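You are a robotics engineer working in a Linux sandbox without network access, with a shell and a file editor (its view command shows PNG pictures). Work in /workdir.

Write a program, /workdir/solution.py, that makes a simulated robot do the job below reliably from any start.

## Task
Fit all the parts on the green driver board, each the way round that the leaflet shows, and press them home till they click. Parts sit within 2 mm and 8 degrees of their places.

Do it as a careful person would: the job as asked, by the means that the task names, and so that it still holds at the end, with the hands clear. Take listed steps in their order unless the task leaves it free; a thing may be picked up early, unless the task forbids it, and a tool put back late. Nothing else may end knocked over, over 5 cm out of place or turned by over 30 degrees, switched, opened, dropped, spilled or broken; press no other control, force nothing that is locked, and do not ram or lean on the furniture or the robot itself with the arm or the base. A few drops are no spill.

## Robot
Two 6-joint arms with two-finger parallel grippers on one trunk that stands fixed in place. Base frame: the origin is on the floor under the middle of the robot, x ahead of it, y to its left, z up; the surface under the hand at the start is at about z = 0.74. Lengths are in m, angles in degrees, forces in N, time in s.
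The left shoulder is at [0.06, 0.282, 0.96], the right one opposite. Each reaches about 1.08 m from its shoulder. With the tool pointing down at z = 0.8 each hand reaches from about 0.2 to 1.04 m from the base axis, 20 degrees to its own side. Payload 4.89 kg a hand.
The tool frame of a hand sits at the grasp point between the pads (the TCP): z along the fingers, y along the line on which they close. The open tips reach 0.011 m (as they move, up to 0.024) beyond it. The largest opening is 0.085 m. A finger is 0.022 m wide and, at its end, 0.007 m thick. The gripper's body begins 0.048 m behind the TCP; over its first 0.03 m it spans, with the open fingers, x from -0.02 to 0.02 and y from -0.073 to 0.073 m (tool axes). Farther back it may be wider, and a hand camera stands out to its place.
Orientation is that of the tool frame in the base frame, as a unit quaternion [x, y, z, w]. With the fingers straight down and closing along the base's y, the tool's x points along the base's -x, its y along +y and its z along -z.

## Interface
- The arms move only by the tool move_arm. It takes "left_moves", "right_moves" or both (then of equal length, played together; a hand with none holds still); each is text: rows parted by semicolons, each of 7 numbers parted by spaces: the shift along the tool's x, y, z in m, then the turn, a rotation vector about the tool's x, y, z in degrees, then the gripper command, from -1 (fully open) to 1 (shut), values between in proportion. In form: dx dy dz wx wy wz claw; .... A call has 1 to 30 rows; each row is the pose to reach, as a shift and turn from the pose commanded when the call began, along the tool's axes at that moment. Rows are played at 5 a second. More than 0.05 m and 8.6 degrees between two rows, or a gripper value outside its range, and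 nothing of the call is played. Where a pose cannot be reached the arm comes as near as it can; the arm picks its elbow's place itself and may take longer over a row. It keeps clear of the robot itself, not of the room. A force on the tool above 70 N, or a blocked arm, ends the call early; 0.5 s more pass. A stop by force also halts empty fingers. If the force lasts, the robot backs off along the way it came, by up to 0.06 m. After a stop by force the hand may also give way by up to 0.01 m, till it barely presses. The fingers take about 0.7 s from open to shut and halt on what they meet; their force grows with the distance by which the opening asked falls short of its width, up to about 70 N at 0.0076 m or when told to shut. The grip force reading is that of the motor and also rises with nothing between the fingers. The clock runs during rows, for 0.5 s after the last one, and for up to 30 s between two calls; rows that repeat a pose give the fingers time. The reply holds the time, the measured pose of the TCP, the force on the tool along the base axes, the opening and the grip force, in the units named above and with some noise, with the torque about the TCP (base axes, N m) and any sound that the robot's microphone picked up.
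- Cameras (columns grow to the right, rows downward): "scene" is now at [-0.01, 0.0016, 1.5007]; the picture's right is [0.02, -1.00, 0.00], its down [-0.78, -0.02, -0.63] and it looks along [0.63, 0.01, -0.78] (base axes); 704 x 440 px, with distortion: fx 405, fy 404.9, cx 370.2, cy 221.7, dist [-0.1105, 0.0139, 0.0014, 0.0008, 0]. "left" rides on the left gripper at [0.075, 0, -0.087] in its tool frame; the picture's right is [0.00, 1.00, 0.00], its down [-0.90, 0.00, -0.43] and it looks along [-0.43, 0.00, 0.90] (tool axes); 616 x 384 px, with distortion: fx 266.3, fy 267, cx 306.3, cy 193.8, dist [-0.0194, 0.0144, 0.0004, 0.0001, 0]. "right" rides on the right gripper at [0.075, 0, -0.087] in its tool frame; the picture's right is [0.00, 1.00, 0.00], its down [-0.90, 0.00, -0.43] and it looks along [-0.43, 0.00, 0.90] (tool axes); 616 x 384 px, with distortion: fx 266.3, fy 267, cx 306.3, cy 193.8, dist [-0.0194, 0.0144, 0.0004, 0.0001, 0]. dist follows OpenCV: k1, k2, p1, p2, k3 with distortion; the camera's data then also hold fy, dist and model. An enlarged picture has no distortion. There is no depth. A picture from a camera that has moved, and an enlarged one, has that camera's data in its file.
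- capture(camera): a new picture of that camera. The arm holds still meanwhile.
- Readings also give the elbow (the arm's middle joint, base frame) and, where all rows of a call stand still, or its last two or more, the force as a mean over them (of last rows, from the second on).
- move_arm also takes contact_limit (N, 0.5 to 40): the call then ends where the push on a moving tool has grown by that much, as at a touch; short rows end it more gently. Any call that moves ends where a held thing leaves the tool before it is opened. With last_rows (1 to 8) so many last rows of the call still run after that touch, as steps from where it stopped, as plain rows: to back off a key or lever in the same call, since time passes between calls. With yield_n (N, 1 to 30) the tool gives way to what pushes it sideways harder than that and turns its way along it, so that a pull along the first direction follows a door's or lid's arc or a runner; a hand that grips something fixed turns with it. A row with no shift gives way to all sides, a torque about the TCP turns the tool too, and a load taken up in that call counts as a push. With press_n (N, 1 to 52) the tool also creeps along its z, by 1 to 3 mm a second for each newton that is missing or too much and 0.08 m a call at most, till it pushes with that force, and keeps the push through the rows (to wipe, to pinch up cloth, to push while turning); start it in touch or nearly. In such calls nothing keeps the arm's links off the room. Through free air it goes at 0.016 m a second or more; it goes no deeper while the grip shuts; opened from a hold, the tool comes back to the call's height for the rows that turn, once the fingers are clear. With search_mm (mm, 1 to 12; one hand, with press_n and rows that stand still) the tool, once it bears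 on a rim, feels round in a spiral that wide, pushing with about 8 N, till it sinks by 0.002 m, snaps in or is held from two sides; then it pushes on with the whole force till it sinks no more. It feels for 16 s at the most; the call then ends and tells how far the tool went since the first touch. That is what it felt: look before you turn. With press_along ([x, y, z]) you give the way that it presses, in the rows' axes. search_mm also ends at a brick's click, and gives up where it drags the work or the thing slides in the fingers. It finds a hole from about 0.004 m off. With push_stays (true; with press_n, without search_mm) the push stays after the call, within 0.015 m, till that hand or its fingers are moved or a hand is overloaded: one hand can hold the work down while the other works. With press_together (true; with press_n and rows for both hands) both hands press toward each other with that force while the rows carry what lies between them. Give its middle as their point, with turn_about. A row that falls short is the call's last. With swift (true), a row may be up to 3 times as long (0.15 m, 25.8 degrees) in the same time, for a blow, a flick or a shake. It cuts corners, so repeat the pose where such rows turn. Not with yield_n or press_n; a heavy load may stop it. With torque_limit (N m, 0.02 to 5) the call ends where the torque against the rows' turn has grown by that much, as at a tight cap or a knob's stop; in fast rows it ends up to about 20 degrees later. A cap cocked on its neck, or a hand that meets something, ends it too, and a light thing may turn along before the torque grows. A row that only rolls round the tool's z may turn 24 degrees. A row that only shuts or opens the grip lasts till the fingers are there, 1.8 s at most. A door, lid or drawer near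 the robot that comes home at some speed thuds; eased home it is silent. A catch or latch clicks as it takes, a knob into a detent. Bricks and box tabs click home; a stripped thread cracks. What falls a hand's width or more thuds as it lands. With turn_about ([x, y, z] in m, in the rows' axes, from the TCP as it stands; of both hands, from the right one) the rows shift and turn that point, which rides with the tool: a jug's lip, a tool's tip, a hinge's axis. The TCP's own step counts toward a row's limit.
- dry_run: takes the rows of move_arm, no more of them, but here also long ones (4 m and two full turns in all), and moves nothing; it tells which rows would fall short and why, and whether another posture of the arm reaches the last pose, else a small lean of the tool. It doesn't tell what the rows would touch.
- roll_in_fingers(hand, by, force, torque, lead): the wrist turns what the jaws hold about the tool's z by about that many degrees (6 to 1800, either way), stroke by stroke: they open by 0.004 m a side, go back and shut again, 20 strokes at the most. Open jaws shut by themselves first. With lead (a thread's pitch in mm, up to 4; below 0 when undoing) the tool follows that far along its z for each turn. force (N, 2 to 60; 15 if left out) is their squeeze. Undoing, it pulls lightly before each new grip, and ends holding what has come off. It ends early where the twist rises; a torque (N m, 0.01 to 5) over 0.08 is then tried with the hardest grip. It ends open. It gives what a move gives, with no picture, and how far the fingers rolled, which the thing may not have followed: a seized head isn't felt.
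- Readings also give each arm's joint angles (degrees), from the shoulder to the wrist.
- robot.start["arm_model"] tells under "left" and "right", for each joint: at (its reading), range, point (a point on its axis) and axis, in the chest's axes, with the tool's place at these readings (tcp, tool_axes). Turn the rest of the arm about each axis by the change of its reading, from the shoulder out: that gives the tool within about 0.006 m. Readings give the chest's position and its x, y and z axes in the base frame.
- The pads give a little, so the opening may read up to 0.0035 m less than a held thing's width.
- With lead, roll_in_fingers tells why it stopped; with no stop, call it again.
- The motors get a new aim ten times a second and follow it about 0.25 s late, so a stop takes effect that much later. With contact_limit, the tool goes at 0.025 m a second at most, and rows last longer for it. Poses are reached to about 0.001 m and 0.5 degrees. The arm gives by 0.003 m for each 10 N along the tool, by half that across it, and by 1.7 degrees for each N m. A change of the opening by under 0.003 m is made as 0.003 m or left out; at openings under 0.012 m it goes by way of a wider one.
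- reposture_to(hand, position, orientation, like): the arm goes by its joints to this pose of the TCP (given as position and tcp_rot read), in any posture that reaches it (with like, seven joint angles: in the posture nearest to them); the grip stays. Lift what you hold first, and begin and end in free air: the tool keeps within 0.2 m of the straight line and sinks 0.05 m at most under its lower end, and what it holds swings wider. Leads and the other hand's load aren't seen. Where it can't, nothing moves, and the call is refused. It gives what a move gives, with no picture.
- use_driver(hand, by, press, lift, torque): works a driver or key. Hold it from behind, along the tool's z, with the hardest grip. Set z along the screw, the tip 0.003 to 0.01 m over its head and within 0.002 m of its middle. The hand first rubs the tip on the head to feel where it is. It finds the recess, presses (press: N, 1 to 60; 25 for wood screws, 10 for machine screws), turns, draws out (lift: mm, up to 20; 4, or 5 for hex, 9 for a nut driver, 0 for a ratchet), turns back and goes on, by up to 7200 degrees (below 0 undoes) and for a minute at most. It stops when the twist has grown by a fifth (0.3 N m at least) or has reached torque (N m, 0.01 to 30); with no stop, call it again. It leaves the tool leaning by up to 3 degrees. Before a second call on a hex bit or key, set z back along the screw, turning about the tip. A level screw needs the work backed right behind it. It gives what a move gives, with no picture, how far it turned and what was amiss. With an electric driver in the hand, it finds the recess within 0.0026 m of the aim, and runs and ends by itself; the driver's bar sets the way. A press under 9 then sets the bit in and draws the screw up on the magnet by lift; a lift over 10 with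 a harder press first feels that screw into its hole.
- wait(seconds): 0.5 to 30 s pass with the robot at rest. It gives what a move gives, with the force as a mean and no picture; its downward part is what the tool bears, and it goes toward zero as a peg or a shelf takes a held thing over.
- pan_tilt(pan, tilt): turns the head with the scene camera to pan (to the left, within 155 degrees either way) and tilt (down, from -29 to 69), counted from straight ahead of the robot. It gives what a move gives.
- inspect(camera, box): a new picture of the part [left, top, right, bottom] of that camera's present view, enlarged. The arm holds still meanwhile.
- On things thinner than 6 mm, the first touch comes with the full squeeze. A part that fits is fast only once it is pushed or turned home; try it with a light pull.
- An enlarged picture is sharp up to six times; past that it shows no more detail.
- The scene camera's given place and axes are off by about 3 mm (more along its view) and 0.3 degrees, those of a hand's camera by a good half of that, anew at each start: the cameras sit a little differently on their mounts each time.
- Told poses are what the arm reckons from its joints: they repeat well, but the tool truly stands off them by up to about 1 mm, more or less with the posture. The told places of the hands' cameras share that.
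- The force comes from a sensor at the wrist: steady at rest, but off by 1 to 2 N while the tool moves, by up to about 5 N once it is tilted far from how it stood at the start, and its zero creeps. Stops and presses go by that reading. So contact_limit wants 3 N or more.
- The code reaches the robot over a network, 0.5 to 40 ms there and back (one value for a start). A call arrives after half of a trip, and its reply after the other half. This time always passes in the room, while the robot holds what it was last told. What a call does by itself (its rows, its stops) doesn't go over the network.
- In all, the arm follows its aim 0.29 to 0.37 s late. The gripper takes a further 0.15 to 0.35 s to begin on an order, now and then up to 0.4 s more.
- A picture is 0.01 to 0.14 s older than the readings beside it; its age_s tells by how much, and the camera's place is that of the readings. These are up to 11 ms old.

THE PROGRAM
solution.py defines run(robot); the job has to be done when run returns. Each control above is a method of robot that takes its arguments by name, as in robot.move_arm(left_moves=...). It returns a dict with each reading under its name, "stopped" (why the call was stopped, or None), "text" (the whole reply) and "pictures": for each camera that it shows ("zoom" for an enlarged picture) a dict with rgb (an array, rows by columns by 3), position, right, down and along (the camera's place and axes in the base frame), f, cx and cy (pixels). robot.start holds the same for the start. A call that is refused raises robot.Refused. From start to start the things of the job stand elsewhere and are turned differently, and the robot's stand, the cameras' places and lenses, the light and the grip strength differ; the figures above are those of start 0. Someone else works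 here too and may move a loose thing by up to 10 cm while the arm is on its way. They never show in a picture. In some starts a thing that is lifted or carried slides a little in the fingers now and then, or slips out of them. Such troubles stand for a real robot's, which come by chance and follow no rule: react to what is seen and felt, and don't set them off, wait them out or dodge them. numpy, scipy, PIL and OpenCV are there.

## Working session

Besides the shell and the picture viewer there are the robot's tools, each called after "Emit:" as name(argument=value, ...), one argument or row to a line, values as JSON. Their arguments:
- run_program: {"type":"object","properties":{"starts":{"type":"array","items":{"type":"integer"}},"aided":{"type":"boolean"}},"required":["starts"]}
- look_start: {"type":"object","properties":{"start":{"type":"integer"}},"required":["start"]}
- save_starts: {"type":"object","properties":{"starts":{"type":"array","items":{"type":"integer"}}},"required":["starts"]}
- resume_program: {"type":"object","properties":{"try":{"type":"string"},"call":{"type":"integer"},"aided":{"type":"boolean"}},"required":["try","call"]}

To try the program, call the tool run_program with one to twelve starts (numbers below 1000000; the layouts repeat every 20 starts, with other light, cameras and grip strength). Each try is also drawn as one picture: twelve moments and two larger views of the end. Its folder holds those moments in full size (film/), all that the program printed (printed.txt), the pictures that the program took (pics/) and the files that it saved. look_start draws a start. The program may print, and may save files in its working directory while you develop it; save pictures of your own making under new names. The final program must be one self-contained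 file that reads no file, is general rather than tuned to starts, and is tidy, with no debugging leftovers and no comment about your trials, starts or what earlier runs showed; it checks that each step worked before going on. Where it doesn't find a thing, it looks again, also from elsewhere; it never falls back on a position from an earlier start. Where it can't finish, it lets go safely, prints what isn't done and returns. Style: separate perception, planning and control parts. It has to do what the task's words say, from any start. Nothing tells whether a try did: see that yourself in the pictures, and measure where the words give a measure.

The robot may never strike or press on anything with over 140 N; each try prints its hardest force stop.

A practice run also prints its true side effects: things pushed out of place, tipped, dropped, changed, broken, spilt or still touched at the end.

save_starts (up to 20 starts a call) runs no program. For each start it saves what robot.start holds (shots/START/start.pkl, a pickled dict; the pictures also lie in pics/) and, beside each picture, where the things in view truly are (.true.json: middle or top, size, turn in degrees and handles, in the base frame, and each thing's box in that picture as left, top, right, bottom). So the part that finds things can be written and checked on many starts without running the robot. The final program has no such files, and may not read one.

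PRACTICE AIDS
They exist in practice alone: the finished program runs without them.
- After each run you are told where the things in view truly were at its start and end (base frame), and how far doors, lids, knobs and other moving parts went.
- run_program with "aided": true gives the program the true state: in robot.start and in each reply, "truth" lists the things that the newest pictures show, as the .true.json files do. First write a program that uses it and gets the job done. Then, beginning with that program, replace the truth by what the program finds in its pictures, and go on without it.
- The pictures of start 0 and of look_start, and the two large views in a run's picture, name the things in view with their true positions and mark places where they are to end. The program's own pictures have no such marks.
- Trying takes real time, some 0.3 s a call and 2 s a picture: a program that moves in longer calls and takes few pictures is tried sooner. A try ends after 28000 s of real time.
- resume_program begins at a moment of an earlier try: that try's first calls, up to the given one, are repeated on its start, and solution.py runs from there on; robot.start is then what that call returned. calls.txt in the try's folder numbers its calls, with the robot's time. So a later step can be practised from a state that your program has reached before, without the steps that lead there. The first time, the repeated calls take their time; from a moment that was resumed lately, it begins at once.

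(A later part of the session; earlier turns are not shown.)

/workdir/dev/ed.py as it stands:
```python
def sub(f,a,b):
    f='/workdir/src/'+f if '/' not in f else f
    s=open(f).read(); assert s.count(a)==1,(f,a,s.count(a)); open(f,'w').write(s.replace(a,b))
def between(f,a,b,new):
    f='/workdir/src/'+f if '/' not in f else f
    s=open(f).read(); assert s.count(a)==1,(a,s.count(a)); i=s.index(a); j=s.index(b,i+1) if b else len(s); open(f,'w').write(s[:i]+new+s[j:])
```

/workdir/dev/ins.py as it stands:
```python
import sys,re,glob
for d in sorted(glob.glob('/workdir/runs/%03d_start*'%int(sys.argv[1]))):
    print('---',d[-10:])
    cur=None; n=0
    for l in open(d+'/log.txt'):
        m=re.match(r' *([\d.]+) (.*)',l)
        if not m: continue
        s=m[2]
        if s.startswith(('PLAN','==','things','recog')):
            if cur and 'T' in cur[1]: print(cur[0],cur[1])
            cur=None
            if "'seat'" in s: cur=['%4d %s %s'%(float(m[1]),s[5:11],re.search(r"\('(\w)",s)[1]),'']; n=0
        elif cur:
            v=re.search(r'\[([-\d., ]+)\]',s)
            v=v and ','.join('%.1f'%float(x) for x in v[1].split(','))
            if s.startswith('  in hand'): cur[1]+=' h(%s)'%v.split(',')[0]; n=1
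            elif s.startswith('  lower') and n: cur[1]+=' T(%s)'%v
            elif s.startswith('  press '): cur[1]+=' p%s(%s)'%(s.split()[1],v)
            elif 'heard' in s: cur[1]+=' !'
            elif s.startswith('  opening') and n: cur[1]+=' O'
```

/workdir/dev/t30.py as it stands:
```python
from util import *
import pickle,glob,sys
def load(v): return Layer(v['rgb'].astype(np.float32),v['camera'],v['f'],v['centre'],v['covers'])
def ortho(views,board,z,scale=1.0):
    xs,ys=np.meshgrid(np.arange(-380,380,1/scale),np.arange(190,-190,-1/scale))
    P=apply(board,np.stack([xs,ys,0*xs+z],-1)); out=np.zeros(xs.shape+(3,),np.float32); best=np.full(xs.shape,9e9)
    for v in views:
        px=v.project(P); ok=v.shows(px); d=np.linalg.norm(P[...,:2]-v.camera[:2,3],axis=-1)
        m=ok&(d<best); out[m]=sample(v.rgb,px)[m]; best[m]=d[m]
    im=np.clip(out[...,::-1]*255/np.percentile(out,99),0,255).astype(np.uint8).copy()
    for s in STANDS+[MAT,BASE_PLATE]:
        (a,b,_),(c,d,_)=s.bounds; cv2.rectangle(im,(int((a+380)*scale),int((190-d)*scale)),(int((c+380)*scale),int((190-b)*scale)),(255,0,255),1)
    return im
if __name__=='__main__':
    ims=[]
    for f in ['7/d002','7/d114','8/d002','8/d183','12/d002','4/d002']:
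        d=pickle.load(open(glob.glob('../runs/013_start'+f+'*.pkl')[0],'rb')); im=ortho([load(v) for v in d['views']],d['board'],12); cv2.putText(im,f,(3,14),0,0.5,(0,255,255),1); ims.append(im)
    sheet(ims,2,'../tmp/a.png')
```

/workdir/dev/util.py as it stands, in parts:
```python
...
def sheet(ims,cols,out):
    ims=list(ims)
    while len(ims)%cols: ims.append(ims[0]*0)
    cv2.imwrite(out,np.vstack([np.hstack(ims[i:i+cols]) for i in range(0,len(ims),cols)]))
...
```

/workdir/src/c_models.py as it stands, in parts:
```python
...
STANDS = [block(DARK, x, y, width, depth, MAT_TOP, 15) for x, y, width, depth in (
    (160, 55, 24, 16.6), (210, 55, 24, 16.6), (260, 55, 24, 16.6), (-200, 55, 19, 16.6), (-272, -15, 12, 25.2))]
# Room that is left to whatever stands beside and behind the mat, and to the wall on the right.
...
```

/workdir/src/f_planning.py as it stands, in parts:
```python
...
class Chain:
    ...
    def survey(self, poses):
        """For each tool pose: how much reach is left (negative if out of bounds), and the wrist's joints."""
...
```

```bash
cd /workdir; python dev/ins.py 13 | cut -c1-260 | head -130
```

```text
--- 013_start0
  66 contro l  h(0.1) T(-0.5,-0.1,7.0) p25(-1.5,-0.2,3.6) O T(0.3,-0.9,5.3) ! p25(0.8,-0.4,1.4)
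 129 driver r  h(-0.1) T(0.9,0.2,5.1) p25(-0.1,-0.5,4.7) h(-0.1) T(0.6,-0.1,5.6) p25(-0.2,-0.7,4.8) h(-0.2) T(0.2,-0.1,5.5) p25(-0.9,-1.6,2.9) O T(1.0,0.4,4.7) ! p25(0.2,1.1,1.1)
 210 driver r  h(-0.2) T(0.6,-0.2,5.2) ! p25(-0.6,-1.1,0.1) O
 256 driver r  h(-0.0) T(0.0,-0.1,5.4) p25(-0.6,-1.3,4.6) h(-0.4) T(0.1,0.2,5.4) p25(-0.4,-1.2,4.7) h(-0.1) T(1.0,0.4,5.4) p25(-0.3,-0.3,4.6) T(-0.1,-0.4,2.9) O
 328 driver l  h(0.2) T(-0.1,0.1,6.1) ! p25(-0.9,-0.9,0.3) O
 358 displa l  h(-0.1) T(0.1,0.3,6.5) p25(-1.0,-0.1,4.4) h(-0.0) T(0.2,0.4,7.3) p25(-0.6,0.6,5.0) h(0.2) T(-0.3,-0.2,6.3) p25(-1.0,-0.6,4.4) T(0.3,0.3,3.0) O
 430 displa l  h(-0.1) T(0.0,0.1,6.5) p25(-0.4,0.7,4.7) h(0.1) T(-0.4,-0.3,7.1) p25(-0.9,-0.5,4.1) h(-0.3) T(-0.0,0.1,6.2) p25(-0.6,0.1,3.9) O T(-0.4,0.1,5.8) p25(0.2,-0.5,4.6) ! p38(-0.1,-0.1,1.0)
 515 relay  l  h(-0.0) T(0.6,0.5,6.1) p25(-0.9,1.1,3.9) O T(0.9,-0.1,5.5) ! p25(1.2,-0.5,1.6)
 647 relay  l  h(-0.0) T(0.0,0.2,6.7) p25(-1.5,0.3,4.8) h(-0.1) T(0.7,-0.3,6.6) p25(-2.0,0.0,5.3) h(-0.1) T(1.4,-0.0,6.4) p25(-1.6,-0.6,5.2) T(0.3,0.0,3.0) O
 721 relay  l  h(-0.0) T(0.1,1.2,6.9) p25(0.1,2.2,5.0) h(0.6) T(1.0,0.8,6.4) p25(-0.8,1.6,4.2) h(-0.5) T(1.3,1.5,4.8) p25(-3.4,3.2,3.8) O T(-0.5,0.1,5.6) p25(0.1,-1.4,4.6) ! p38(0.2,-0.7,1.3)
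 917 fuse F l  h(1.7) T(-0.6,-0.4,7.1) p25(-2.4,0.2,2.5) O T(0.5,0.0,4.9) p25(1.8,-0.1,4.2) ! p38(1.7,-0.2,1.6)
 997 green  r  h(0.9) T(-0.9,-0.2,6.1) ! p25(-0.7,-0.1,1.4) O
1043 green  r  h(-0.6) T(-1.0,-0.1,4.9) p25(-1.4,-0.3,4.2) h(0.2) T(-0.8,0.3,5.1) p25(-0.9,-0.5,2.4) O T(0.0,0.2,5.0) ! p25(0.3,0.2,1.4)
1128 green  l  h(0.1) T(-0.1,0.3,4.9) p25(-0.6,0.5,4.4) h(-0.1) T(0.3,0.0,5.0) ! p25(-0.8,-0.7,-0.1) O
1187 orange l  h(0.3) T(0.4,-0.3,5.2) p25(-0.8,0.2,2.5) O T(0.3,-0.3,5.2) ! p25(0.3,-0.1,2.0)
1248 knob S r  h(0.1) T(0.4,0.1,2.7) ! p25(0.6,-0.0,-1.2) O
1273 knob T r  h(-0.3) T(0.1,-0.1,0.5) ! p25(0.5,0.2,-0.9) O
--- 13_start12
  66 contro l  h(0.1) T(0.3,0.1,5.8) p25(-1.0,-1.2,5.6) h(-0.1) T(0.1,-0.1,6.2) p25(-0.3,0.9,5.2) h(0.1) T(0.0,-0.0,6.5) p25(-0.7,-0.6,5.2) T(0.1,-0.5,2.9) O
 139 contro l  h(1.1) T(-0.3,-0.4,8.2) p25(-1.7,1.0,7.5) h(0.2) T(-0.0,-0.2,8.4) p25(-0.4,1.5,7.0) h(0.0) T(0.1,-0.0,8.7) T(0.0,-0.1,6.1) O
 204 contro l  h(-0.2) T(-0.7,-0.5,7.4) p25(-2.1,-0.6,3.0) O T(0.8,0.2,5.6) ! p25(1.4,0.3,1.6)
 276 driver r  h(-0.6) T(0.7,0.2,5.4) ! p25(1.0,-0.6,-0.0) O
 367 driver r  h(0.1) T(-0.2,0.4,5.8) p25(-1.5,-0.4,4.6) h(0.3) T(0.7,0.4,5.3) p25(0.1,-0.8,5.1) h(-0.8) T(1.0,0.3,5.4) p25(-0.1,-1.1,4.8) T(0.2,-0.2,2.8) O
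 468 driver r  h(0.2) T(0.8,0.2,6.2) p25(-1.4,-1.2,5.0) h(0.1) T(0.4,0.2,5.9) p25(-0.7,-0.9,4.4) h(-0.0) T(0.8,0.4,6.0) p25(-1.4,-0.5,5.3) T(-0.1,-0.1,2.9) O
 541 driver l  h(0.2) T(0.1,0.5,6.6) p25(-1.8,-0.0,4.3) h(-0.3) T(-0.3,0.1,6.9) p25(-1.6,0.7,5.8) h(0.2) T(0.2,0.1,7.0) p25(-1.5,-1.0,5.5) T(0.1,-0.3,3.5) O
 615 driver l  h(0.1) T(0.1,0.3,6.7) p25(-2.6,-1.0,6.0) h(-0.5) T(0.9,0.4,6.8) p25(-1.8,-0.6,5.7) h(0.3) T(0.1,0.0,6.5) p25(-2.2,-0.3,5.8) T(0.3,0.1,3.5) O
 685 driver l  h(0.2) T(-0.3,0.3,6.5) p25(-1.7,-1.2,5.3) h(-0.2) T(0.8,-0.0,6.9) p25(-1.1,-1.6,3.7) O T(0.8,0.3,4.8) ! p25(1.1,0.4,2.2)
 741 driver r  h(-0.4) T(0.8,0.2,6.8) p25(-0.7,-1.2,5.8) h(0.1) T(0.4,-0.1,6.8) p25(-0.4,-1.5,6.0) h(0.0) T(0.3,0.3,6.7) p25(-1.0,-1.5,5.8) T(0.0,0.0,4.0) O
 822 driver r  h(-0.2) T(0.4,0.3,7.0) p25(-1.3,-1.1,4.9) h(-0.1) T(0.6,-0.0,6.8) p25(-1.5,-1.1,3.9) O T(0.6,-0.0,5.0) p25(1.0,1.4,4.1) ! p38(0.7,1.1,1.0)
 901 displa l  h(-0.3) T(-0.5,-0.5,7.3) p25(-1.1,-0.3,3.8) O T(0.2,-0.2,5.5) ! p25(0.5,-0.2,1.3)
 961 relay  l  h(-0.2) T(-0.1,-0.1,5.3) p25(-1.3,-0.1,1.9) O T(0.9,0.0,3.4) ! p25(1.5,0.0,1.7)
1045 relay  l  h(-0.4) T(0.3,0.0,6.2) p25(1.3,-0.5,4.9) h(0.5) T(-0.2,-0.1,6.1) p25(-0.9,-0.9,5.0) h(-0.4) T(-0.4,0.2,6.0) p25(-0.6,0.6,4.7) T(0.1,0.0,3.0) O
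1116 relay  l  h(0.5) T(0.8,-0.1,5.9) p25(-0.6,-1.2,5.1) h(-0.2) T(0.8,0.1,6.4) p25(-0.7,-1.4,4.9) h(0.2) T(0.9,0.2,6.4) p25(-0.9,-0.9,4.8) T(-0.4,-0.5,16.7) O
1187 relay  l  h(-0.1) T(0.0,-0.4,5.9) p25(0.1,-0.1,5.1) h(0.1) T(0.4,-0.1,6.5) p25(-1.7,0.1,5.3) h(-0.1) T(0.8,-0.1,6.3) p25(-1.7,-0.5,5.3) T(0.2,0.0,3.0) O
1258 relay  l  h(1.5) T(0.0,-0.2,8.2) p25(-2.2,-1.4,6.8) h(0.1) T(0.4,-0.1,7.8) p25(-2.5,0.1,6.9) h(-0.3) T(0.3,-0.1,8.2) p25(-1.0,-1.2,7.2) T(0.3,0.3,4.9) O
1331 relay  l  h(-0.1) T(0.5,-0.1,6.2) p25(-1.5,-0.4,5.1) h(-0.0) T(0.3,-0.2,6.3) p25(-0.8,-0.6,5.0) h(0.1) T(0.7,-0.0,6.6) p25(-1.6,0.1,5.0) T(0.5,0.1,3.1) O
1403 relay  l  h(0.3) T(0.7,-0.3,6.0) p25(-1.0,-0.7,4.8) h(0.3) T(0.4,0.1,6.2) p25(-0.6,-1.1,5.0) h(-0.2) T(-0.3,-0.1,6.0) p25(-1.3,0.1,4.7) T(0.7,-0.4,2.8) O
1478 relay  l  h(0.2) T(-0.1,-0.1,5.9) p25(-1.1,-0.2,4.2) h(0.1) T(1.1,0.7,6.5) p25(-1.1,0.5,5.1) h(-0.2) T(-0.1,-0.2,6.1) p25(-1.7,-1.1,4.7) T(-0.7,-0.5,2.8) O
1553 relay  l  h(0.4) T(-0.3,-0.2,6.4) p25(1.0,-0.8,5.1) h(0.1) T(0.1,-0.1,6.3) p25(0.5,-0.2,5.2) h(-0.2) T(1.0,0.2,6.5) p25(-1.5,-0.0,5.1) T(1.2,-0.4,3.0) O
1624 relay  l  h(-0.2) T(-0.1,0.0,5.9) p25(0.2,1.0,5.0) h(0.5) T(0.1,-0.1,6.3) p25(-1.2,0.2,4.3) h(-0.2) T(0.7,0.8,7.2) p25(-1.3,0.9,5.1) T(0.3,-0.2,3.1) O
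1697 relay  l  h(-0.1) T(0.2,-0.2,6.1) p25(-0.5,0.6,4.7) h(-0.4) T(0.7,-0.3,6.4) p25(-0.1,-1.4,4.9) h(0.1) T(0.4,-0.1,5.8) p25(0.5,-1.3,3.0) O T(-0.5,0.0,5.3) p25(-0.6,0.0,4.9) p38(-0.1,0.0,4.6) ! p51(-0.6,0.4,1.6)
1802 fuse F l  h(1.6) T(0.4,0.2,5.3) ! p25(-2.6,-1.1,-1.8) O
1853 green  r  h(0.9) T(0.1,-0.1,4.1) ! p25(0.3,0.7,0.3) O
1995 green  r  h(0.5) T(-0.2,0.1,4.8) ! p25(-0.2,-0.1,0.2) O
2047 green  r  h(-0.1) T(0.8,0.7,4.9) ! p25(0.8,-0.1,-0.3) O
2340 knob S l  h(0.0) T(-0.7,0.5,0.3) ! p25(-0.9,0.7,-1.3) O
2374 knob T r  h(0.1) T(0.4,-0.0,0.3) ! p25(0.6,0.3,-0.9) O
--- 13_start15
  66 contro l  h(1.8) T(0.2,0.3,5.6) p25(-0.6,-0.6,3.5) O T(0.3,0.4,5.5) p25(0.9,0.9,4.2) ! p38(0.7,0.5,1.2)
 137 driver l  h(0.1) T(-0.5,-0.5,5.4) ! p25(1.7,0.2,-0.1) O
 254 driver r  h(-0.1) T(0.4,-0.1,5.3) p25(0.7,1.2,4.9) h(-0.1) T(0.1,0.0,5.3) ! p25(0.7,1.3,0.0) O
 327 driver r  h(0.4) T(0.5,0.1,5.1) ! p25(-0.1,-0.8,-0.0) O
 391 displa l  h(-1.1) T(-0.1,-0.7,7.1) p25(-0.8,-0.0,1.5) O ! T(-0.1,-0.0,3.2)
 451 relay  l  h(-0.9) T(0.4,-0.3,5.5) p25(-0.6,0.5,3.9) O T(0.6,0.1,5.2) ! p25(0.9,-0.7,1.8)
 510 relay  l  h(-0.0) T(0.3,-0.2,6.3) p25(-2.7,-0.5,5.2) h(-0.1) T(0.3,-0.3,6.3) p25(-2.2,0.1,5.7) h(0.2) T(0.1,-0.1,6.2) p25(-2.2,0.4,5.3) T(-0.1,0.0,3.0) O
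 584 relay  l  h(-0.3) T(0.7,-0.7,6.0) p25(1.7,-0.9,5.0) h(0.2) T(1.1,-0.6,6.2) p25(-0.5,-1.9,4.0) O T(0.9,0.1,5.3) p25(1.2,-0.1,5.0) ! p38(1.0,0.7,1.4)
 699 fuse F l  h(2.0) T(-0.7,-0.4,7.2) ! p25(-2.8,-1.2,-0.3) O
 748 green  r  h(0.1) T(-0.2,0.5,4.4) ! p25(0.1,0.2,0.0) O
 796 green  r  h(-0.0) T(-0.7,-0.3,6.4) ! p25(-1.4,0.4,1.5) O
 843 green  r  h(0.5) T(-0.2,0.0,4.8) p25(-0.5,-0.8,0.8) O ! T(0.3,0.3,3.5)
 904 orange l  h(-1.3) T(0.1,-0.4,4.2) ! p25(-0.2,-0.5,0.0) O
 959 knob S r  h(-0.3) T(0.1,0.2,0.2) ! p25(0.1,0.1,-1.1) O
 985 knob T r  h(-0.1) T(0.3,0.2,0.3) p25(0.6,0.4,-0.2) O T(0.2,0.1,2.1) ! p25(-0.0,-0.1,0.5)
--- 013_start4
 192 contro l  h(0.2) T(1.3,-0.7,6.1) p25(0.4,-0.2,4.8) h(-0.1) T(1.2,-0.3,6.3) p25(0.8,0.4,5.3) h(0.0) T(1.1,-0.3,6.1) p25(0.3,-0.0,4.0) T(0.8,-0.2,2.9) O
 268 contro r  h(0.1) T(-0.2,-0.4,6.0) p25(-1.1,-0.3,4.3) h(0.2) T(-0.4,0.1,6.2) p25(-1.1,-1.3,5.3) h(-0.2) T(-0.0,0.5,6.2) p25(-0.6,0.3,5.0) T(0.3,0.2,2.9) O
 345 contro r  h(0.2) T(0.9,-0.3,5.6) p25(1.0,0.8,4.7) h(-0.1) T(1.0,-0.1,6.1) p25(0.7,-0.8,5.0) h(-0.1) T(0.6,0.2,5.7) p25(1.0,1.0,5.1) T(0.3,0.0,2.9) O
 429 contro r  h(0.3) T(0.8,0.1,6.9) p25(0.1,-0.3,5.0) h(-0.1) T(0.9,-0.1,6.4) p25(0.4,0.1,5.0) h(-0.2) T(0.4,0.5,6.4) p25(-0.1,-0.8,5.5) T(-0.1,-0.1,3.0) O
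 507 contro r  h(-0.2) T(1.1,-0.2,5.8) p25(1.0,1.1,4.7) h(0.3) T(1.1,0.2,6.1) p25(0.5,1.2,4.9) h(-0.0) T(1.1,0.1,6.1) p25(1.0,1.1,4.9) T(0.0,0.2,2.8) O
 592 contro r  h(0.4) T(0.6,-0.1,6.8) p25(-0.2,1.6,4.8) h(0.1) T(0.7,0.3,6.9) p25(0.1,0.5,5.3) h(-0.1) T(0.6,0.4,7.1) p25(-0.1,2.8,5.6) T(0.0,-0.2,4.9) O
 677 contro r  h(0.1) T(0.3,0.0,7.2) p25(0.4,2.5,4.7) h(-0.0) T(0.4,0.6,7.1) p25(-0.3,1.6,5.1) h(-0.3) T(0.6,0.1,6.7) p25(-0.3,1.5,5.3) T(0.3,-0.2,4.7) O
 760 contro r  h(-0.0) T(0.7,0.2,6.7) p25(0.9,0.9,3.8) O T(0.1,0.6,5.0) p25(0.5,1.4,4.4) ! p38(0.2,0.2,0.6)
 909 driver r  h(-0.3) T(-0.2,-0.4,5.1) ! p25(-1.1,0.5,0.1) O
 970 driver r  h(0.6) T(0.1,-0.1,5.4) p25(-0.3,-1.5,3.7) O T(0.7,0.2,5.1) ! p25(0.8,0.9,1.3)
1031 driver r  h(1.1) T(0.0,-0.1,5.4) p25(-1.6,-0.3,4.8) h(0.2) T(-0.1,0.1,5.5) p25(-1.5,-0.8,4.9) h(-0.5) T(0.6,0.3,0.1) p25(0.4,0.2,-0.2) O T(0.1,0.5,4.2) p25(0.2,0.5,3.8) p38(0.4,0.8,3.9) p51(0.5,0.9,3.8)
1113 driver r  h(0.3) T(-0.1,-0.5,4.4) p25(-0.1,-1.3,1.8) O T(0.8,-0.7,4.5) p25(1.3,0.4,3.7) ! p38(0.6,0.1,0.9)
1153 displa l  h(0.4) T(0.3,-0.0,6.1) p25(0.1,0.4,5.3) h(-0.1) T(0.2,0.3,6.5) p25(-0.2,1.0,4.5) h(0.2) T(0.5,0.1,6.4) p25(0.2,1.5,3.5) O T(0.2,0.1,5.7) p25(0.6,-0.2,4.6) ! p38(0.8,0.1,1.1)
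1275 relay  l  h(-0.3) T(0.4,0.3,6.7) p25(-2.1,-0.3,5.5) h(-0.3) T(0.2,-0.0,6.9) p25(-2.1,-0.1,5.5) h(0.2) T(0.2,-0.1,7.0) p25(-1.6,0.7,5.2) T(0.4,-0.2,3.3) O
1381 relay  l  h(1.3) T(0.3,-0.1,5.9) p25(-0.8,-0.1,4.3) h(-0.2) T(0.5,-0.6,4.3) p25(-1.2,-2.0,3.7) O T(0.9,0.1,5.8) ! p25(1.1,0.6,2.1)
1432 relay  l  h(-0.5) T(-0.6,1.1,7.0) p25(-1.4,3.0,4.9) h(-0.2) T(0.6,1.1,6.7) p25(-1.3,0.9,4.6) h(0.3) T(0.6,0.9,6.4) p25(-1.8,1.3,5.1) T(0.1,0.0,2.8) O
1524 relay  l  h(0.1) T(0.3,1.1,6.1) p25(1.4,1.6,5.1) h(0.4) T(-0.1,0.9,6.2) p25(1.2,0.8,5.0) h(-0.3) T(0.0,0.8,7.0) p25(-0.1,1.8,4.7) T(0.3,-0.1,2.8) O
1606 relay  l  h(-0.1) T(0.1,0.0,6.3) p25(-1.1,0.7,4.7) h(0.3) T(0.2,-0.1,6.3) p25(-1.3,0.4,4.9) h(0.1) T(0.3,-0.2,6.4) p25(-1.9,0.6,5.3) T(0.2,0.0,2.9) O
1678 relay  l  h(-0.1) T(0.1,0.3,6.3) p25(0.4,-0.9,3.3) O T(-0.3,0.1,5.5) p25(-0.6,0.0,5.1) ! p38(-0.2,0.3,1.9)
1719 fuse F r  h(-0.1) T(-0.3,0.1,5.5) p25(-3.9,-0.9,0.5) O T(0.1,0.2,5.2) ! p25(2.0,0.9,1.2)
1794 green  r  h(0.4) T(1.1,-0.2,3.6) ! p25(1.3,0.1,-1.2) O
1853 green  r  h(-0.1) T(0.3,0.1,5.7) ! p25(0.3,-1.3,-0.1) O
1911 green  r  h(0.1) T(0.9,-0.2,7.7) ! p25(-2.6,-0.6,1.5) O
1959 orange l  h(0.2) T(0.2,-0.1,4.5) ! p25(0.8,0.8,-0.2) O
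2055 knob S l  h(-0.6) T(0.8,0.9,0.7) ! p25(1.2,0.8,-1.1) O
2086 knob T r  h(-1.0) T(0.3,0.1,0.3) ! p25(0.1,-0.3,-1.2) O
--- 013_start7
  67 contro l  h(0.0) T(1.4,0.1,6.3) p25(1.9,-0.4,4.9) h(0.5) T(-0.0,-0.4,6.1) p25(1.4,0.7,3.7) O T(0.1,0.1,5.5) p25(0.1,0.6,4.7) ! p38(-0.1,-0.2,1.1)
 150 driver l  h(0.6) T(0.5,-0.0,5.2) ! p25(-1.1,0.6,0.1) O
 214 driver l  h(-0.0) T(0.1,0.1,5.7) p25(-1.6,0.5,3.1) O T(0.2,-0.5,5.0) ! p25(0.2,-0.6,1.5)
 286 driver r  h(-0.9) T(0.3,0.2,5.0) ! p25(-0.3,-0.7,0.1) O
 346 displa l  h(0.2) T(-0.2,0.4,5.4) p25(0.5,-0.6,1.8) O T(0.2,0.4,3.5) ! p25(0.1,0.3,1.2)
 405 relay  l  h(-0.2) T(0.4,-0.2,5.9) p25(-1.9,-0.5,5.0) h(-0.2) T(0.6,0.2,6.0) p25(-2.0,-0.4,5.1) h(0.2) T(0.3,0.1,5.8) p25(-0.5,1.1,3.8) O T(-0.2,-0.3,5.8) p25(-0.1,-0.8,4.5) ! p38(-0.4,-1.1,1.2)
 519 relay  l  h(-0.1) T(0.1,0.2,5.3) ! p25(-0.7,0.3,-0.1) O
 573 fuse F r  h(-1.2) T(1.4,0.5,6.0) p25(0.3,-1.2,3.9) O T(0.4,0.1,9.2)
 633 fuse F l  h(0.2) T(-1.3,0.1,8.0) p25(-2.6,-1.1,6.2) h(0.3) T(0.1,0.5,7.8) p25(-1.1,-0.1,6.4) h(0.1) T(-0.4,-0.2,7.9) p25(-1.9,0.1,6.2) T(0.9,0.2,4.8) O
 705 fuse F l  h(2.1) T(0.3,-0.6,5.9) p25(-4.1,0.7,-0.7) O T(-0.1,0.3,5.7) p25(2.2,-0.8,4.9) ! p38(3.0,-0.2,0.8)
 782 green  r  h(-0.0) T(-0.4,0.1,4.4) ! p25(-1.2,0.5,0.7) O
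 840 green  l  h(-0.5) T(0.5,-0.0,5.0) ! p25(-0.1,0.3,-0.7) O
 912 green  l  h(1.5) T(-0.3,-0.1,4.7) p25(-3.3,-0.1,4.1) h(0.0) T(-0.2,0.0,5.0) ! p25(-0.1,0.2,-0.5) O
1002 orange l  h(-0.6) T(0.6,0.3,7.0) ! p25(1.7,-0.1,0.0) O
2189 knob T r  h(0.6) T(-0.2,-0.7,0.6) ! p25(-0.1,-0.8,-0.8) O
2458 knob S r  h(-0.5) T(0.1,-0.1,0.4) ! p25(-0.1,-0.4,-1.1) O
--- 013_start8
  68 contro l  h(0.3) T(0.9,-0.2,6.1) p25(0.5,0.2,1.7) O T(0.4,0.6,4.7) ! p25(0.7,0.8,1.1)
 137 driver r  h(-0.2) T(0.1,0.2,5.7) p25(-1.0,0.0,3.3) O T(0.4,0.8,4.8) ! p25(0.2,0.8,1.1)
 174 driver r  h(-0.5) T(0.2,0.6,4.7) ! p25(0.0,0.1,-0.7) O
 232 driver l  h(-0.3) T(0.0,-0.3,5.6) p25(-1.4,-1.1,2.3) O T(0.2,-0.1,3.9) ! p25(0.4,-0.1,1.4)
 270 displa l  h(1.0) T(-0.2,-0.5,6.3) p25(-0.6,0.6,5.5) h(-0.5) T(0.3,0.0,7.1) p25(0.2,-1.0,4.8) h(-0.2) T(0.2,0.4,5.5) p25(-0.0,0.6,4.4) T(0.4,-0.1,2.6) O
 346 displa l  h(-0.2) T(-0.2,-0.2,6.2) p25(-1.1,-0.3,4.4) h(0.0) T(-0.6,0.1,6.7) p25(-0.6,1.0,5.2) h(0.4) T(-0.5,0.6,7.4) p25(-0.7,-1.1,5.4) T(0.3,-0.1,3.1) O
 420 displa l  h(-0.1) T(-0.3,0.3,6.2) p25(-1.3,0.4,5.5) h(0.1) T(-0.1,0.4,7.6) p25(-0.7,-1.1,5.9) h(-0.1) T(-0.2,0.1,7.6) p25(-0.6,-1.0,5.6) T(-0.2,0.0,3.1) O
 492 displa l  h(-0.1) T(-0.6,0.0,6.7) p25(-1.4,0.6,5.3) h(-0.1) T(-0.4,0.4,7.5) p25(-0.9,-0.5,3.4) O T(-0.3,0.5,5.4) p25(0.1,0.6,4.2) ! p38(0.0,0.6,1.3)
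 571 relay  l  h(-0.2) T(1.1,-0.2,5.8) p25(0.1,-0.4,4.9) h(-0.1) T(-0.3,-0.0,5.7) p25(-1.1,-0.2,4.3) h(-0.1) T(0.4,-1.2,4.2) p25(-4.3,-0.4,2.6) O T(0.8,-0.2,4.8) p25(1.1,-0.3,4.3) ! p38(1.2,0.4,1.6)
 717 relay  l  h(0.0) T(0.6,-0.1,6.6) p25(-1.1,-1.1,4.9) h(-0.3) T(1.0,0.0,6.3) p25(-2.1,-0.6,5.5) h(0.5) T(0.7,0.0,6.6) p25(-2.2,-0.4,5.4) T(0.5,-0.1,3.0) O
 790 relay  l  h(-0.1) T(-0.5,-1.2,6.0) p25(-1.7,-1.4,5.4) h(0.4) T(0.9,-1.1,6.5) p25(0.3,-2.3,5.1) h(-0.4) T(1.0,-0.9,6.6) p25(-1.1,-1.4,5.3) T(0.1,0.3,3.0) O
 911 relay  l  h(-0.1) T(0.6,-0.0,5.9) p25(-1.9,0.2,5.2) h(-0.1) T(0.5,-0.0,6.3) p25(-1.5,0.1,5.2) h(-0.2) T(0.9,-0.1,6.0) p25(-1.8,-0.4,5.0) T(0.6,-0.1,2.9) O
 984 relay  l  h(0.2) T(0.1,-0.8,6.3) p25(1.5,-2.1,5.3) h(-0.1) T(0.6,-0.6,5.9) p25(1.0,-1.9,5.3) h(-0.1) T(0.4,-0.8,6.9) p25(-1.3,-0.6,5.0) T(0.7,0.0,3.0) O
1071 relay  l  h(-0.1) T(0.4,-1.0,6.3) p25(-1.3,-1.9,5.0) h(-0.1) T(0.7,-0.9,6.3) p25(0.1,-2.6,5.2) h(0.5) T(1.3,-0.7,5.7) p25(1.4,-1.9,5.2) T(1.0,-0.3,2.9) O
1161 relay  l  h(0.3) T(0.9,-0.2,6.3) p25(-0.6,-0.6,5.1) h(0.2) T(0.2,-0.2,6.5) p25(-1.9,-0.8,5.0) h(-0.5) T(0.4,-0.2,6.7) p25(-1.7,-0.1,5.2) T(-0.1,0.0,3.1) O
1235 relay  l  h(-0.2) T(1.0,-0.2,6.4) p25(-1.8,-0.4,5.0) h(0.1) T(0.8,-0.2,6.3) p25(-0.3,-0.6,4.8) h(0.3) T(0.8,-0.1,6.0) p25(-2.2,-0.3,5.0) T(0.1,0.2,2.9) O
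1308 relay  l  h(-0.1) T(0.3,-0.8,6.1) p25(1.0,-1.9,5.0) h(0.5) T(0.3,-0.8,6.3) p25(-1.4,-1.2,4.9) h(-0.1) T(0.9,-0.9,6.2) p25(0.1,-1.9,4.5) T(1.1,-0.4,2.9) O
1394 relay  l  h(-0.3) T(-0.2,-0.9,7.0) p25(-0.9,-1.5,4.6) h(0.3) T(0.5,-0.8,6.5) p25(0.5,-2.1,5.1) h(0.1) T(0.5,-0.6,6.6) p25(-1.1,-1.4,5.1) T(-0.3,0.0,3.1) O
1481 relay  l  h(-0.7) T(0.2,-0.2,6.3) p25(-1.9,-0.6,5.1) h(-0.1) T(0.1,0.1,6.2) p25(1.1,-0.8,5.0) h(0.2) T(0.8,0.2,5.9) p25(-1.8,0.0,5.0) T(-0.2,0.1,4.1) O
1553 fuse F l  h(2.9) T(-0.4,-0.7,7.3) p25(-4.8,-0.1,4.0) O T(0.1,-0.4,9.9)
1619 fuse F l  h(-0.6) T(-0.1,-0.5,7.4) p25(-1.9,-0.1,5.9) h(0.6) T(-0.1,-0.1,7.3) p25(-1.6,0.7,5.9) h(-0.1) T(0.0,0.0,7.2) p25(-1.2,-1.3,5.2) T(0.7,-0.2,4.1) O
```

```bash
cd /workdir/dev; cp -r ../src ../src_v2; cat > e10.py <<'E'
from ed import *
sub('c_models.py','''    (160, 55, 24, 16.6), (210, 55, 24, 16.6), (260, 55, 24, 16.6), (-200, 55, 19, 16.6), (-272, -15, 12, 25.2))]''',
'''    (160, 60, 24, 16.6), (212, 60, 24, 16.6), (264, 60, 24, 16.6), (-200, 60, 19, 16.6), (-272, -15, 12, 25.2))]''')
E
python e10.py; cat lib.py; cat > t33.py <<'E'
from t30 import *
ims=[]
for f in ['7/d114','8/d183','12/d002','4/d002']:
    fs=sorted(glob.glob('../runs/013_start'+f.split('/')[0]+'/d*survey.pkl'))
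    d=pickle.load(open(fs[-1],'rb')); b=pickle.load(open(fs[0],'rb'))['board']; im=ortho([load(v) for v in d['views']],b,15,3.0)
    im=np.hstack([im[300:680,270:620],im[300:680,1550:2020]]); cv2.putText(im,fs[-1][8:],(3,14),0,0.5,(0,255,255),1); ims.append(im)
sheet(ims,2,'../tmp/a.png')
E
python t33.py
```

```text
import glob,os
for _f in sorted(glob.glob('/workdir/src/[a-z]_*.py')):
    exec(compile(open(_f).read(),_f,'exec'))
```

View /workdir/tmp/a.png

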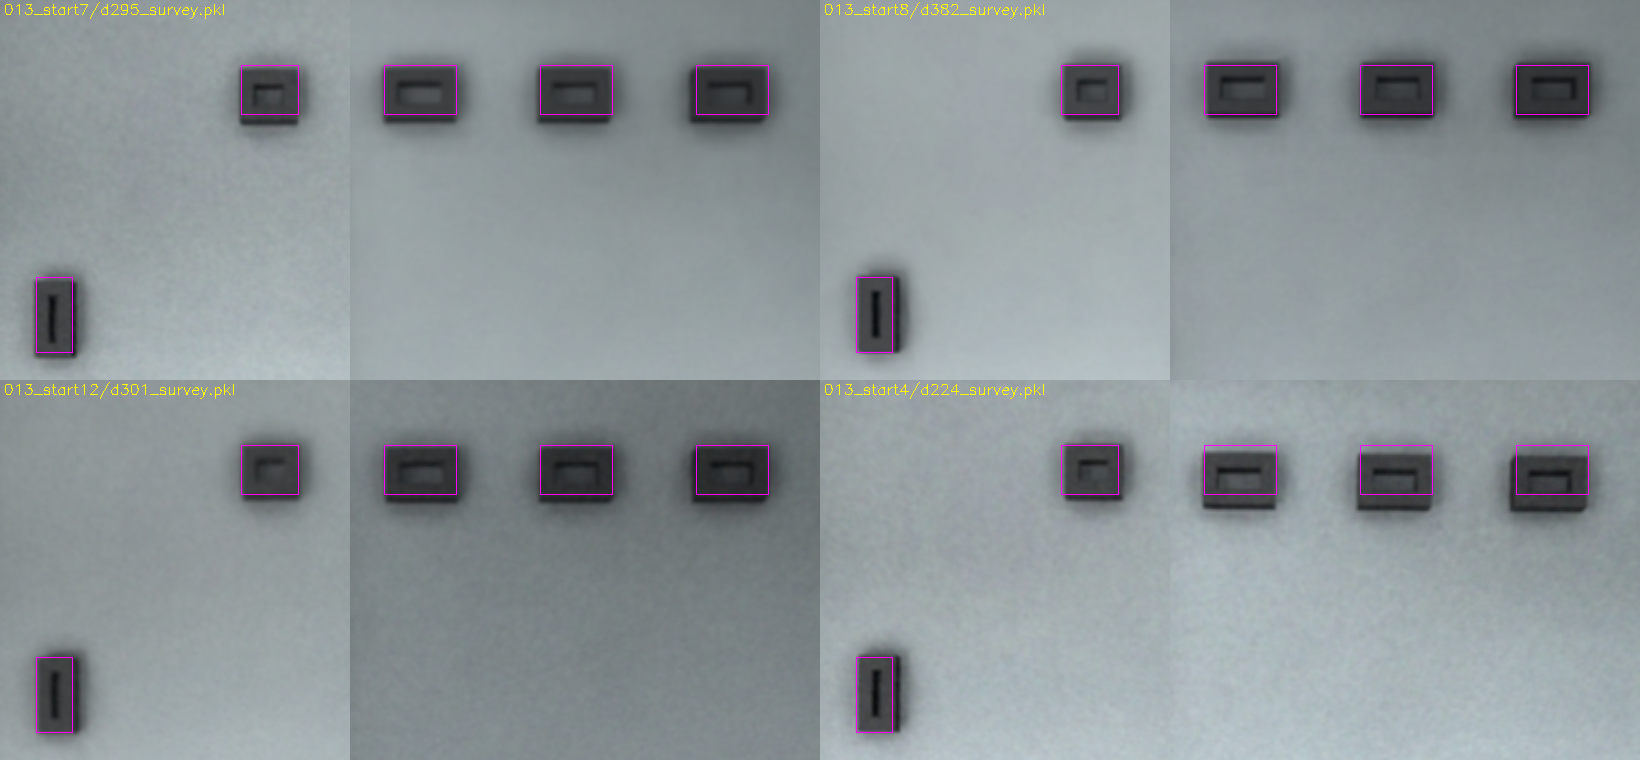

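```bash
cd /workdir; python dev/lg.py 13_0 800 1000; python dev/lg.py 13_12 1765 1850 ; python dev/lg.py 13_15 630 745
```

```text
803 rec fuse q 0.89 at [-305.4,48.3,11] off [-0.3,2,-6] up [-0.01,1,0.04] d094 0.5
803 PLAN fuse FUSE (left,table,w,22.5,LOOSE,0,0,cam,0,up,[-0.01,1,0.04],to,[433,332,742],c2.39) 0.9 |cf ([-0.18,0.05,0],[0,0,0.4]),0.92) d095 |lower [-0.37,-0.88,0.58] [-0.3,-0.2,-0.2] touch |STOP left the held thing left the tool; the commanded pose is now the measured one |op 0 0.0 |op 28.5 28.8
824 rec fuse q 0.84 at [-308,33.1,10.3] off [-15.2,1.6,-0.1] up [0,1,0.04] d096 0.5
824 PLAN fuse FUSE (left,table,w,21.3,LOOSE,0,0,cam,0,up,[0,1,0.04],to,[433,333,742],c2.32) 0.5 |cf ([-0.3,-0.05,0],[0,0,0.5]),0.89) d097 |lower [0.61,0.16,0.62] [-0.2,-0.4,0] touch |STOP left the force on the tool passed its limit at 70 N (the readings are from after the stop); the commanded pose is now the measured one |op 0 0.0 |op 27.3 26.8
840 rec fuse q 0.87 at [-310.3,20.2,10.7] off [-13,2.7,0.2] up [0,1,0.04] d098 0.5
840 PLAN fuse FUSE (left,table,w,20.7,LOOSE,25,25,cam,-0.4,up,[0,1,0.04],to,[433,333,742],c2.56) 0.5 |cf ([-0.12,-0.09,0],[0,0,0.7]),0.83) d099 |lower [-0.19,0.27,0.92] [-0.5,-0.5,0.1] touch |STOP left the force on the tool passed its limit at 70 N (the readings are from after the stop); the commanded pose is now the measured one |op 0 0.0 |op 26.7 26.8
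858 rec fuse q 0.79 at [-317.2,14.4,7.2] off [-5.8,7.4,-3.3] up [-0.5,0.86,0.04] d100 0.5
858 PLAN fuse FUSE (left,table,w,19.9,LOOSE,25,25,cam,0.4,up,[-0.5,0.86,0.04],to,[433,333,746],c2.29) 0.6 |cf ([0.31,-0.6,0],[0,0,0]),0.9) d101 |lower [-0.24,0.27,2.68] [0.1,0,0] touch
877 rec fuse q 0.82 at [-317.4,14.4,7.4] off [0.1,-0.3,0.6] up [-0.5,0.87,0.05] d102 0.5
877 PLAN fuse FUSE (left,table,w,19.9,LOOSE,25,25,cam,-0.4,up,[-0.5,0.87,0.05],to,[433,333,746],c2.29) 0.5 |cf ([-0.1,0.55,0],[0,0,0.1]),0.9) d103 |lower [-0.25,0.21,0.08] [-0.5,-0.1,0.1] |op 0 18.4 |lower [0.73,0.14,4.4] [0.1,0,-0.6] touch |op 24.4 23.9
897 rec fuse q 0.9 at [-277.9,-216.4,2.5] off [-2,-2.1,-4.6] up [0,1,0.03] d104 0.5
897 PLAN fuse FUSE (left,table,w,18.5,,3,2,cam,0.1,up,[0,1,0.05],to,[434,337,742],c0.75) 0.3 |cf ([0.36,-0.16,0],[0,0,-0.1]),0.94) d105 |lower [0.25,-0.32,1.1] [-0.3,0.1,0.1] touch |op 0 18.7 |ih ([-0.36,0,0],[0,0,0]) 0.59 d106 |lower [0.54,0.03,4.32] [0.2,0,0] touch |op 24.7 24.8
917 rec fuse q 0.87 at [-280.3,-214.8,2.8] off [-0.7,1,-0.1] up [0,-1,0.04] d107 0.5
917 PLAN fuse FUSE (left,seat,w,18.5,,58,30,cam,0.8,up,[0,0,1],to,[666,140,772],c3.55) 0.0 |cf ([1.06,-0.37,0],[0,0,0]),0.94) d108 |lower [0.16,-0.06,1.17] [0.3,1,-0.7] touch |op 0 18.7 |ih ([1.68,0,0.69],[0,-1.2,0]) 0.66 d109 |board ([-2.05,2.35,0],[0,0,0.5]) 0.69 d110 |lower [-0.57,-0.39,7.06] [-0.1,-0.6,-0.8] touch |press 25 3 [-2.37,0.21,2.47] [3.9,4.3,8.2] 18.7 |op 24.7 24.5 |lower [0.47,0.02,4.9] [-0.7,0.2,0.5] touch |press 25  [1.77,-0.08,4.2] [-1.3,1.6,25.7] 0.0 |heard snap |press 38  [1.67,-0.18,1.6] [-4.9,3.3,36.7] 0.0 |press_home True
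965 == FIT fuse FUSE True call 486
977 rec green plug q 0.79 at [183.9,87.7,14.7] off [2.2,0.2,-2.3] up [0,1,-0.01] d111 0.8
977 PLAN green plug BASE (right,table,w,15,,35,55,cam,-0.6,up,[0,0,1],to,[447,-227,740],c1.79) 0.5 |cf ([0.78,1,0],[0,0,-0.2]),0.84) d112 |lower [0.03,0.28,0.64] [-0.2,-0.4,-1.6] touch |op 0 15.1 |ih ([0.48,0.01,0.04],[0,-5.1,0]) 0.44 d113 |lower [0.35,0.24,6.08] [3,2.1,-0.1] touch |op 21.1 20.9
997 PLAN green plug BASE (right,seat,w,15,,0,0,cam,0,up,[0,0,1],to,[710,49,772],c0.61) 0.1
 |lower [-0.21,-0.18,0.84] [-0.1,0.5,0.7] touch |op 0 18.5 |lower [0.12,-0.98,4.54] [-1.1,0.5,1.5] touch |op 24.5 24.7
1782 rec fuse q 0.84 at [-279.3,-215.9,2.4] off [-1.4,-0.4,-0.9] up [0.02,1,0.09] d226 0.4
1782 PLAN fuse FUSE (left,table,w,18.5,,15,17,cam,0.3,up,[0,1,0.05],to,[387,389,741],c1.38) 0.2 |cf ([0.25,-0.02,0],[0,0,0]),0.71) d227 |lower [-0.17,0.08,0.61] [-0.9,-0.4,2] touch |op 0 18.7 |ih ([-0.22,0,0],[0,0,0]) 0.39 d228 |lower [-0.15,-0.06,5.18] [-1,0,1.6] touch |op 24.7 24.7
1802 rec fuse q 0.59 at [-280.5,-215.1,2.1] off [-0.3,1.3,-1.6] up [-0.02,0.99,0.15] d229 0.4
1802 PLAN fuse FUSE (left,seat,w,18.5,,47,35,cam,0.7,up,[0,0,1],to,[619,191,771],c2.64) 0.0 |cf ([0.38,-0.61,0],[0,0,0]),0.84) d230 |lower [-0.48,0.42,1.43] [-2.3,1,3.3] touch |op 0 18.7 |ih ([1.65,0,0.6],[0,1.4,0]) 0.67 d231 |board ([-0.97,-0.07,0],[0,0,0.3]) 0.58 d232 |lower [0.37,0.23,5.32] [2.1,-0.3,-1.1] touch |heard snap |press 25 3 [-2.61,-1.07,-1.81] [1.2,0.6,0.2] 18.7 |op 24.7 24.7
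1829 == FIT fuse FUSE True call 975
1829 PLAN green plug BASE (right,table,w,15,,32,60,cam,-0.5,up,[0,0,1],to,[397,-107,739],c1.82) 0.3 |cf ([0.1,-0.39,0],[0,0,-0.4]),0.9) d233 |lower [0.18,0.05,0.96] [0.5,-0.2,0.4] |op 0 15.1 |ih ([0.93,0.01,0],[0,0,0]) 0.64 d234
 |lower [0.87,0.1,5.35] [0.1,0.4,1.3] touch |press 25  [1.17,-0.1,5.05] [-5.5,3.2,26.1] 0.0 |heard snap |press 38  [0.97,0.7,1.45] [-9.1,5.6,36.6] 0.0 |press_home True
645 == FIT relay RELAYS,near True call 310
651 rec fuse q 0.8 at [-318.8,-9.1,5.9] off [-0.6,1.7,-3.1] up [-0.45,0.89,0.06] d068 0.4
651 PLAN fuse FUSE (left,table,w,20.4,LOOSE,25,25,cam,0.4,up,[-0.45,0.89,0.06],to,[436,286,745],c1.79) 0.8 |cf ([0.19,-0.44,0],[0,0,-0.2]),0.92) d069 |lower [-0.16,-0.44,0.32] [0,0.3,-0.1] |op 0 18.7 |lower [0.69,0.13,4.07] [-0.2,0.1,0.4] touch |op 24.7 25.2
679 rec fuse q 0.93 at [-278.6,-215.2,2.4] off [-0.8,-1.2,-4.1] up [-0.01,1,0.02] d070 0.5
679 PLAN fuse FUSE (left,table,w,18.5,,4,2,cam,0.1,up,[0,1,0.05],to,[438,290,741],c0.75) 0.2 |cf ([0.06,-0.07,0],[0,0,-0.1]),0.95) d071 |lower [0.15,0.46,0.82] [0.1,0.7,1] touch |op 0 18.7 |ih ([0.73,0,0],[0,0,0]) 0.63 d072 |lower [-0.49,0.49,4.89] [-0.4,0.2,1.2] touch |op 24.7 24.8
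699 rec fuse q 0.86 at [-280.2,-214.9,2.3] off [0.2,0.4,-1.1] up [0,-1,0.03] d073 0.5
699 PLAN fuse FUSE (left,seat,w,18.5,,58,30,cam,0.9,up,[0,0,1],to,[669,91,772],c3.59) 0.0 |cf ([1.13,-0.38,0],[0,0,-0.1]),0.93) d074 |lower [0.18,-0.21,0.95] [-1.1,-1.6,3.2] |op 0 18.7 |ih ([2.03,0,0.49],[0,-1.6,0]) 0.46 d075 |board ([-1.21,0.87,0],[0,0,0.2]) 0.64 d076 |lower [-0.71,-0.42,7.18] [-0.9,1.5,-0.2] touch |heard snap |press 25 3 [-2.82,-1.22,-0.3] [-2.3,1,-1] 18.7 |op 24.7 24.8
725 == FIT fuse FUSE True call 351
725 PLAN green plug BASE (right,table,w,15,,30,60,cam,-0.5,up,[0,0,1],to,[446,-65,740],c1.89) 0.5 |cf ([0.55,-1.46,0],[0,0,0.1]),0.83) d077 |lower [0.36,0.01,0.9] [-1,-1,2.6] touch |op 0 15.1 |ih ([0.97,0,0],[0,0,0]) 0.31 d078
```

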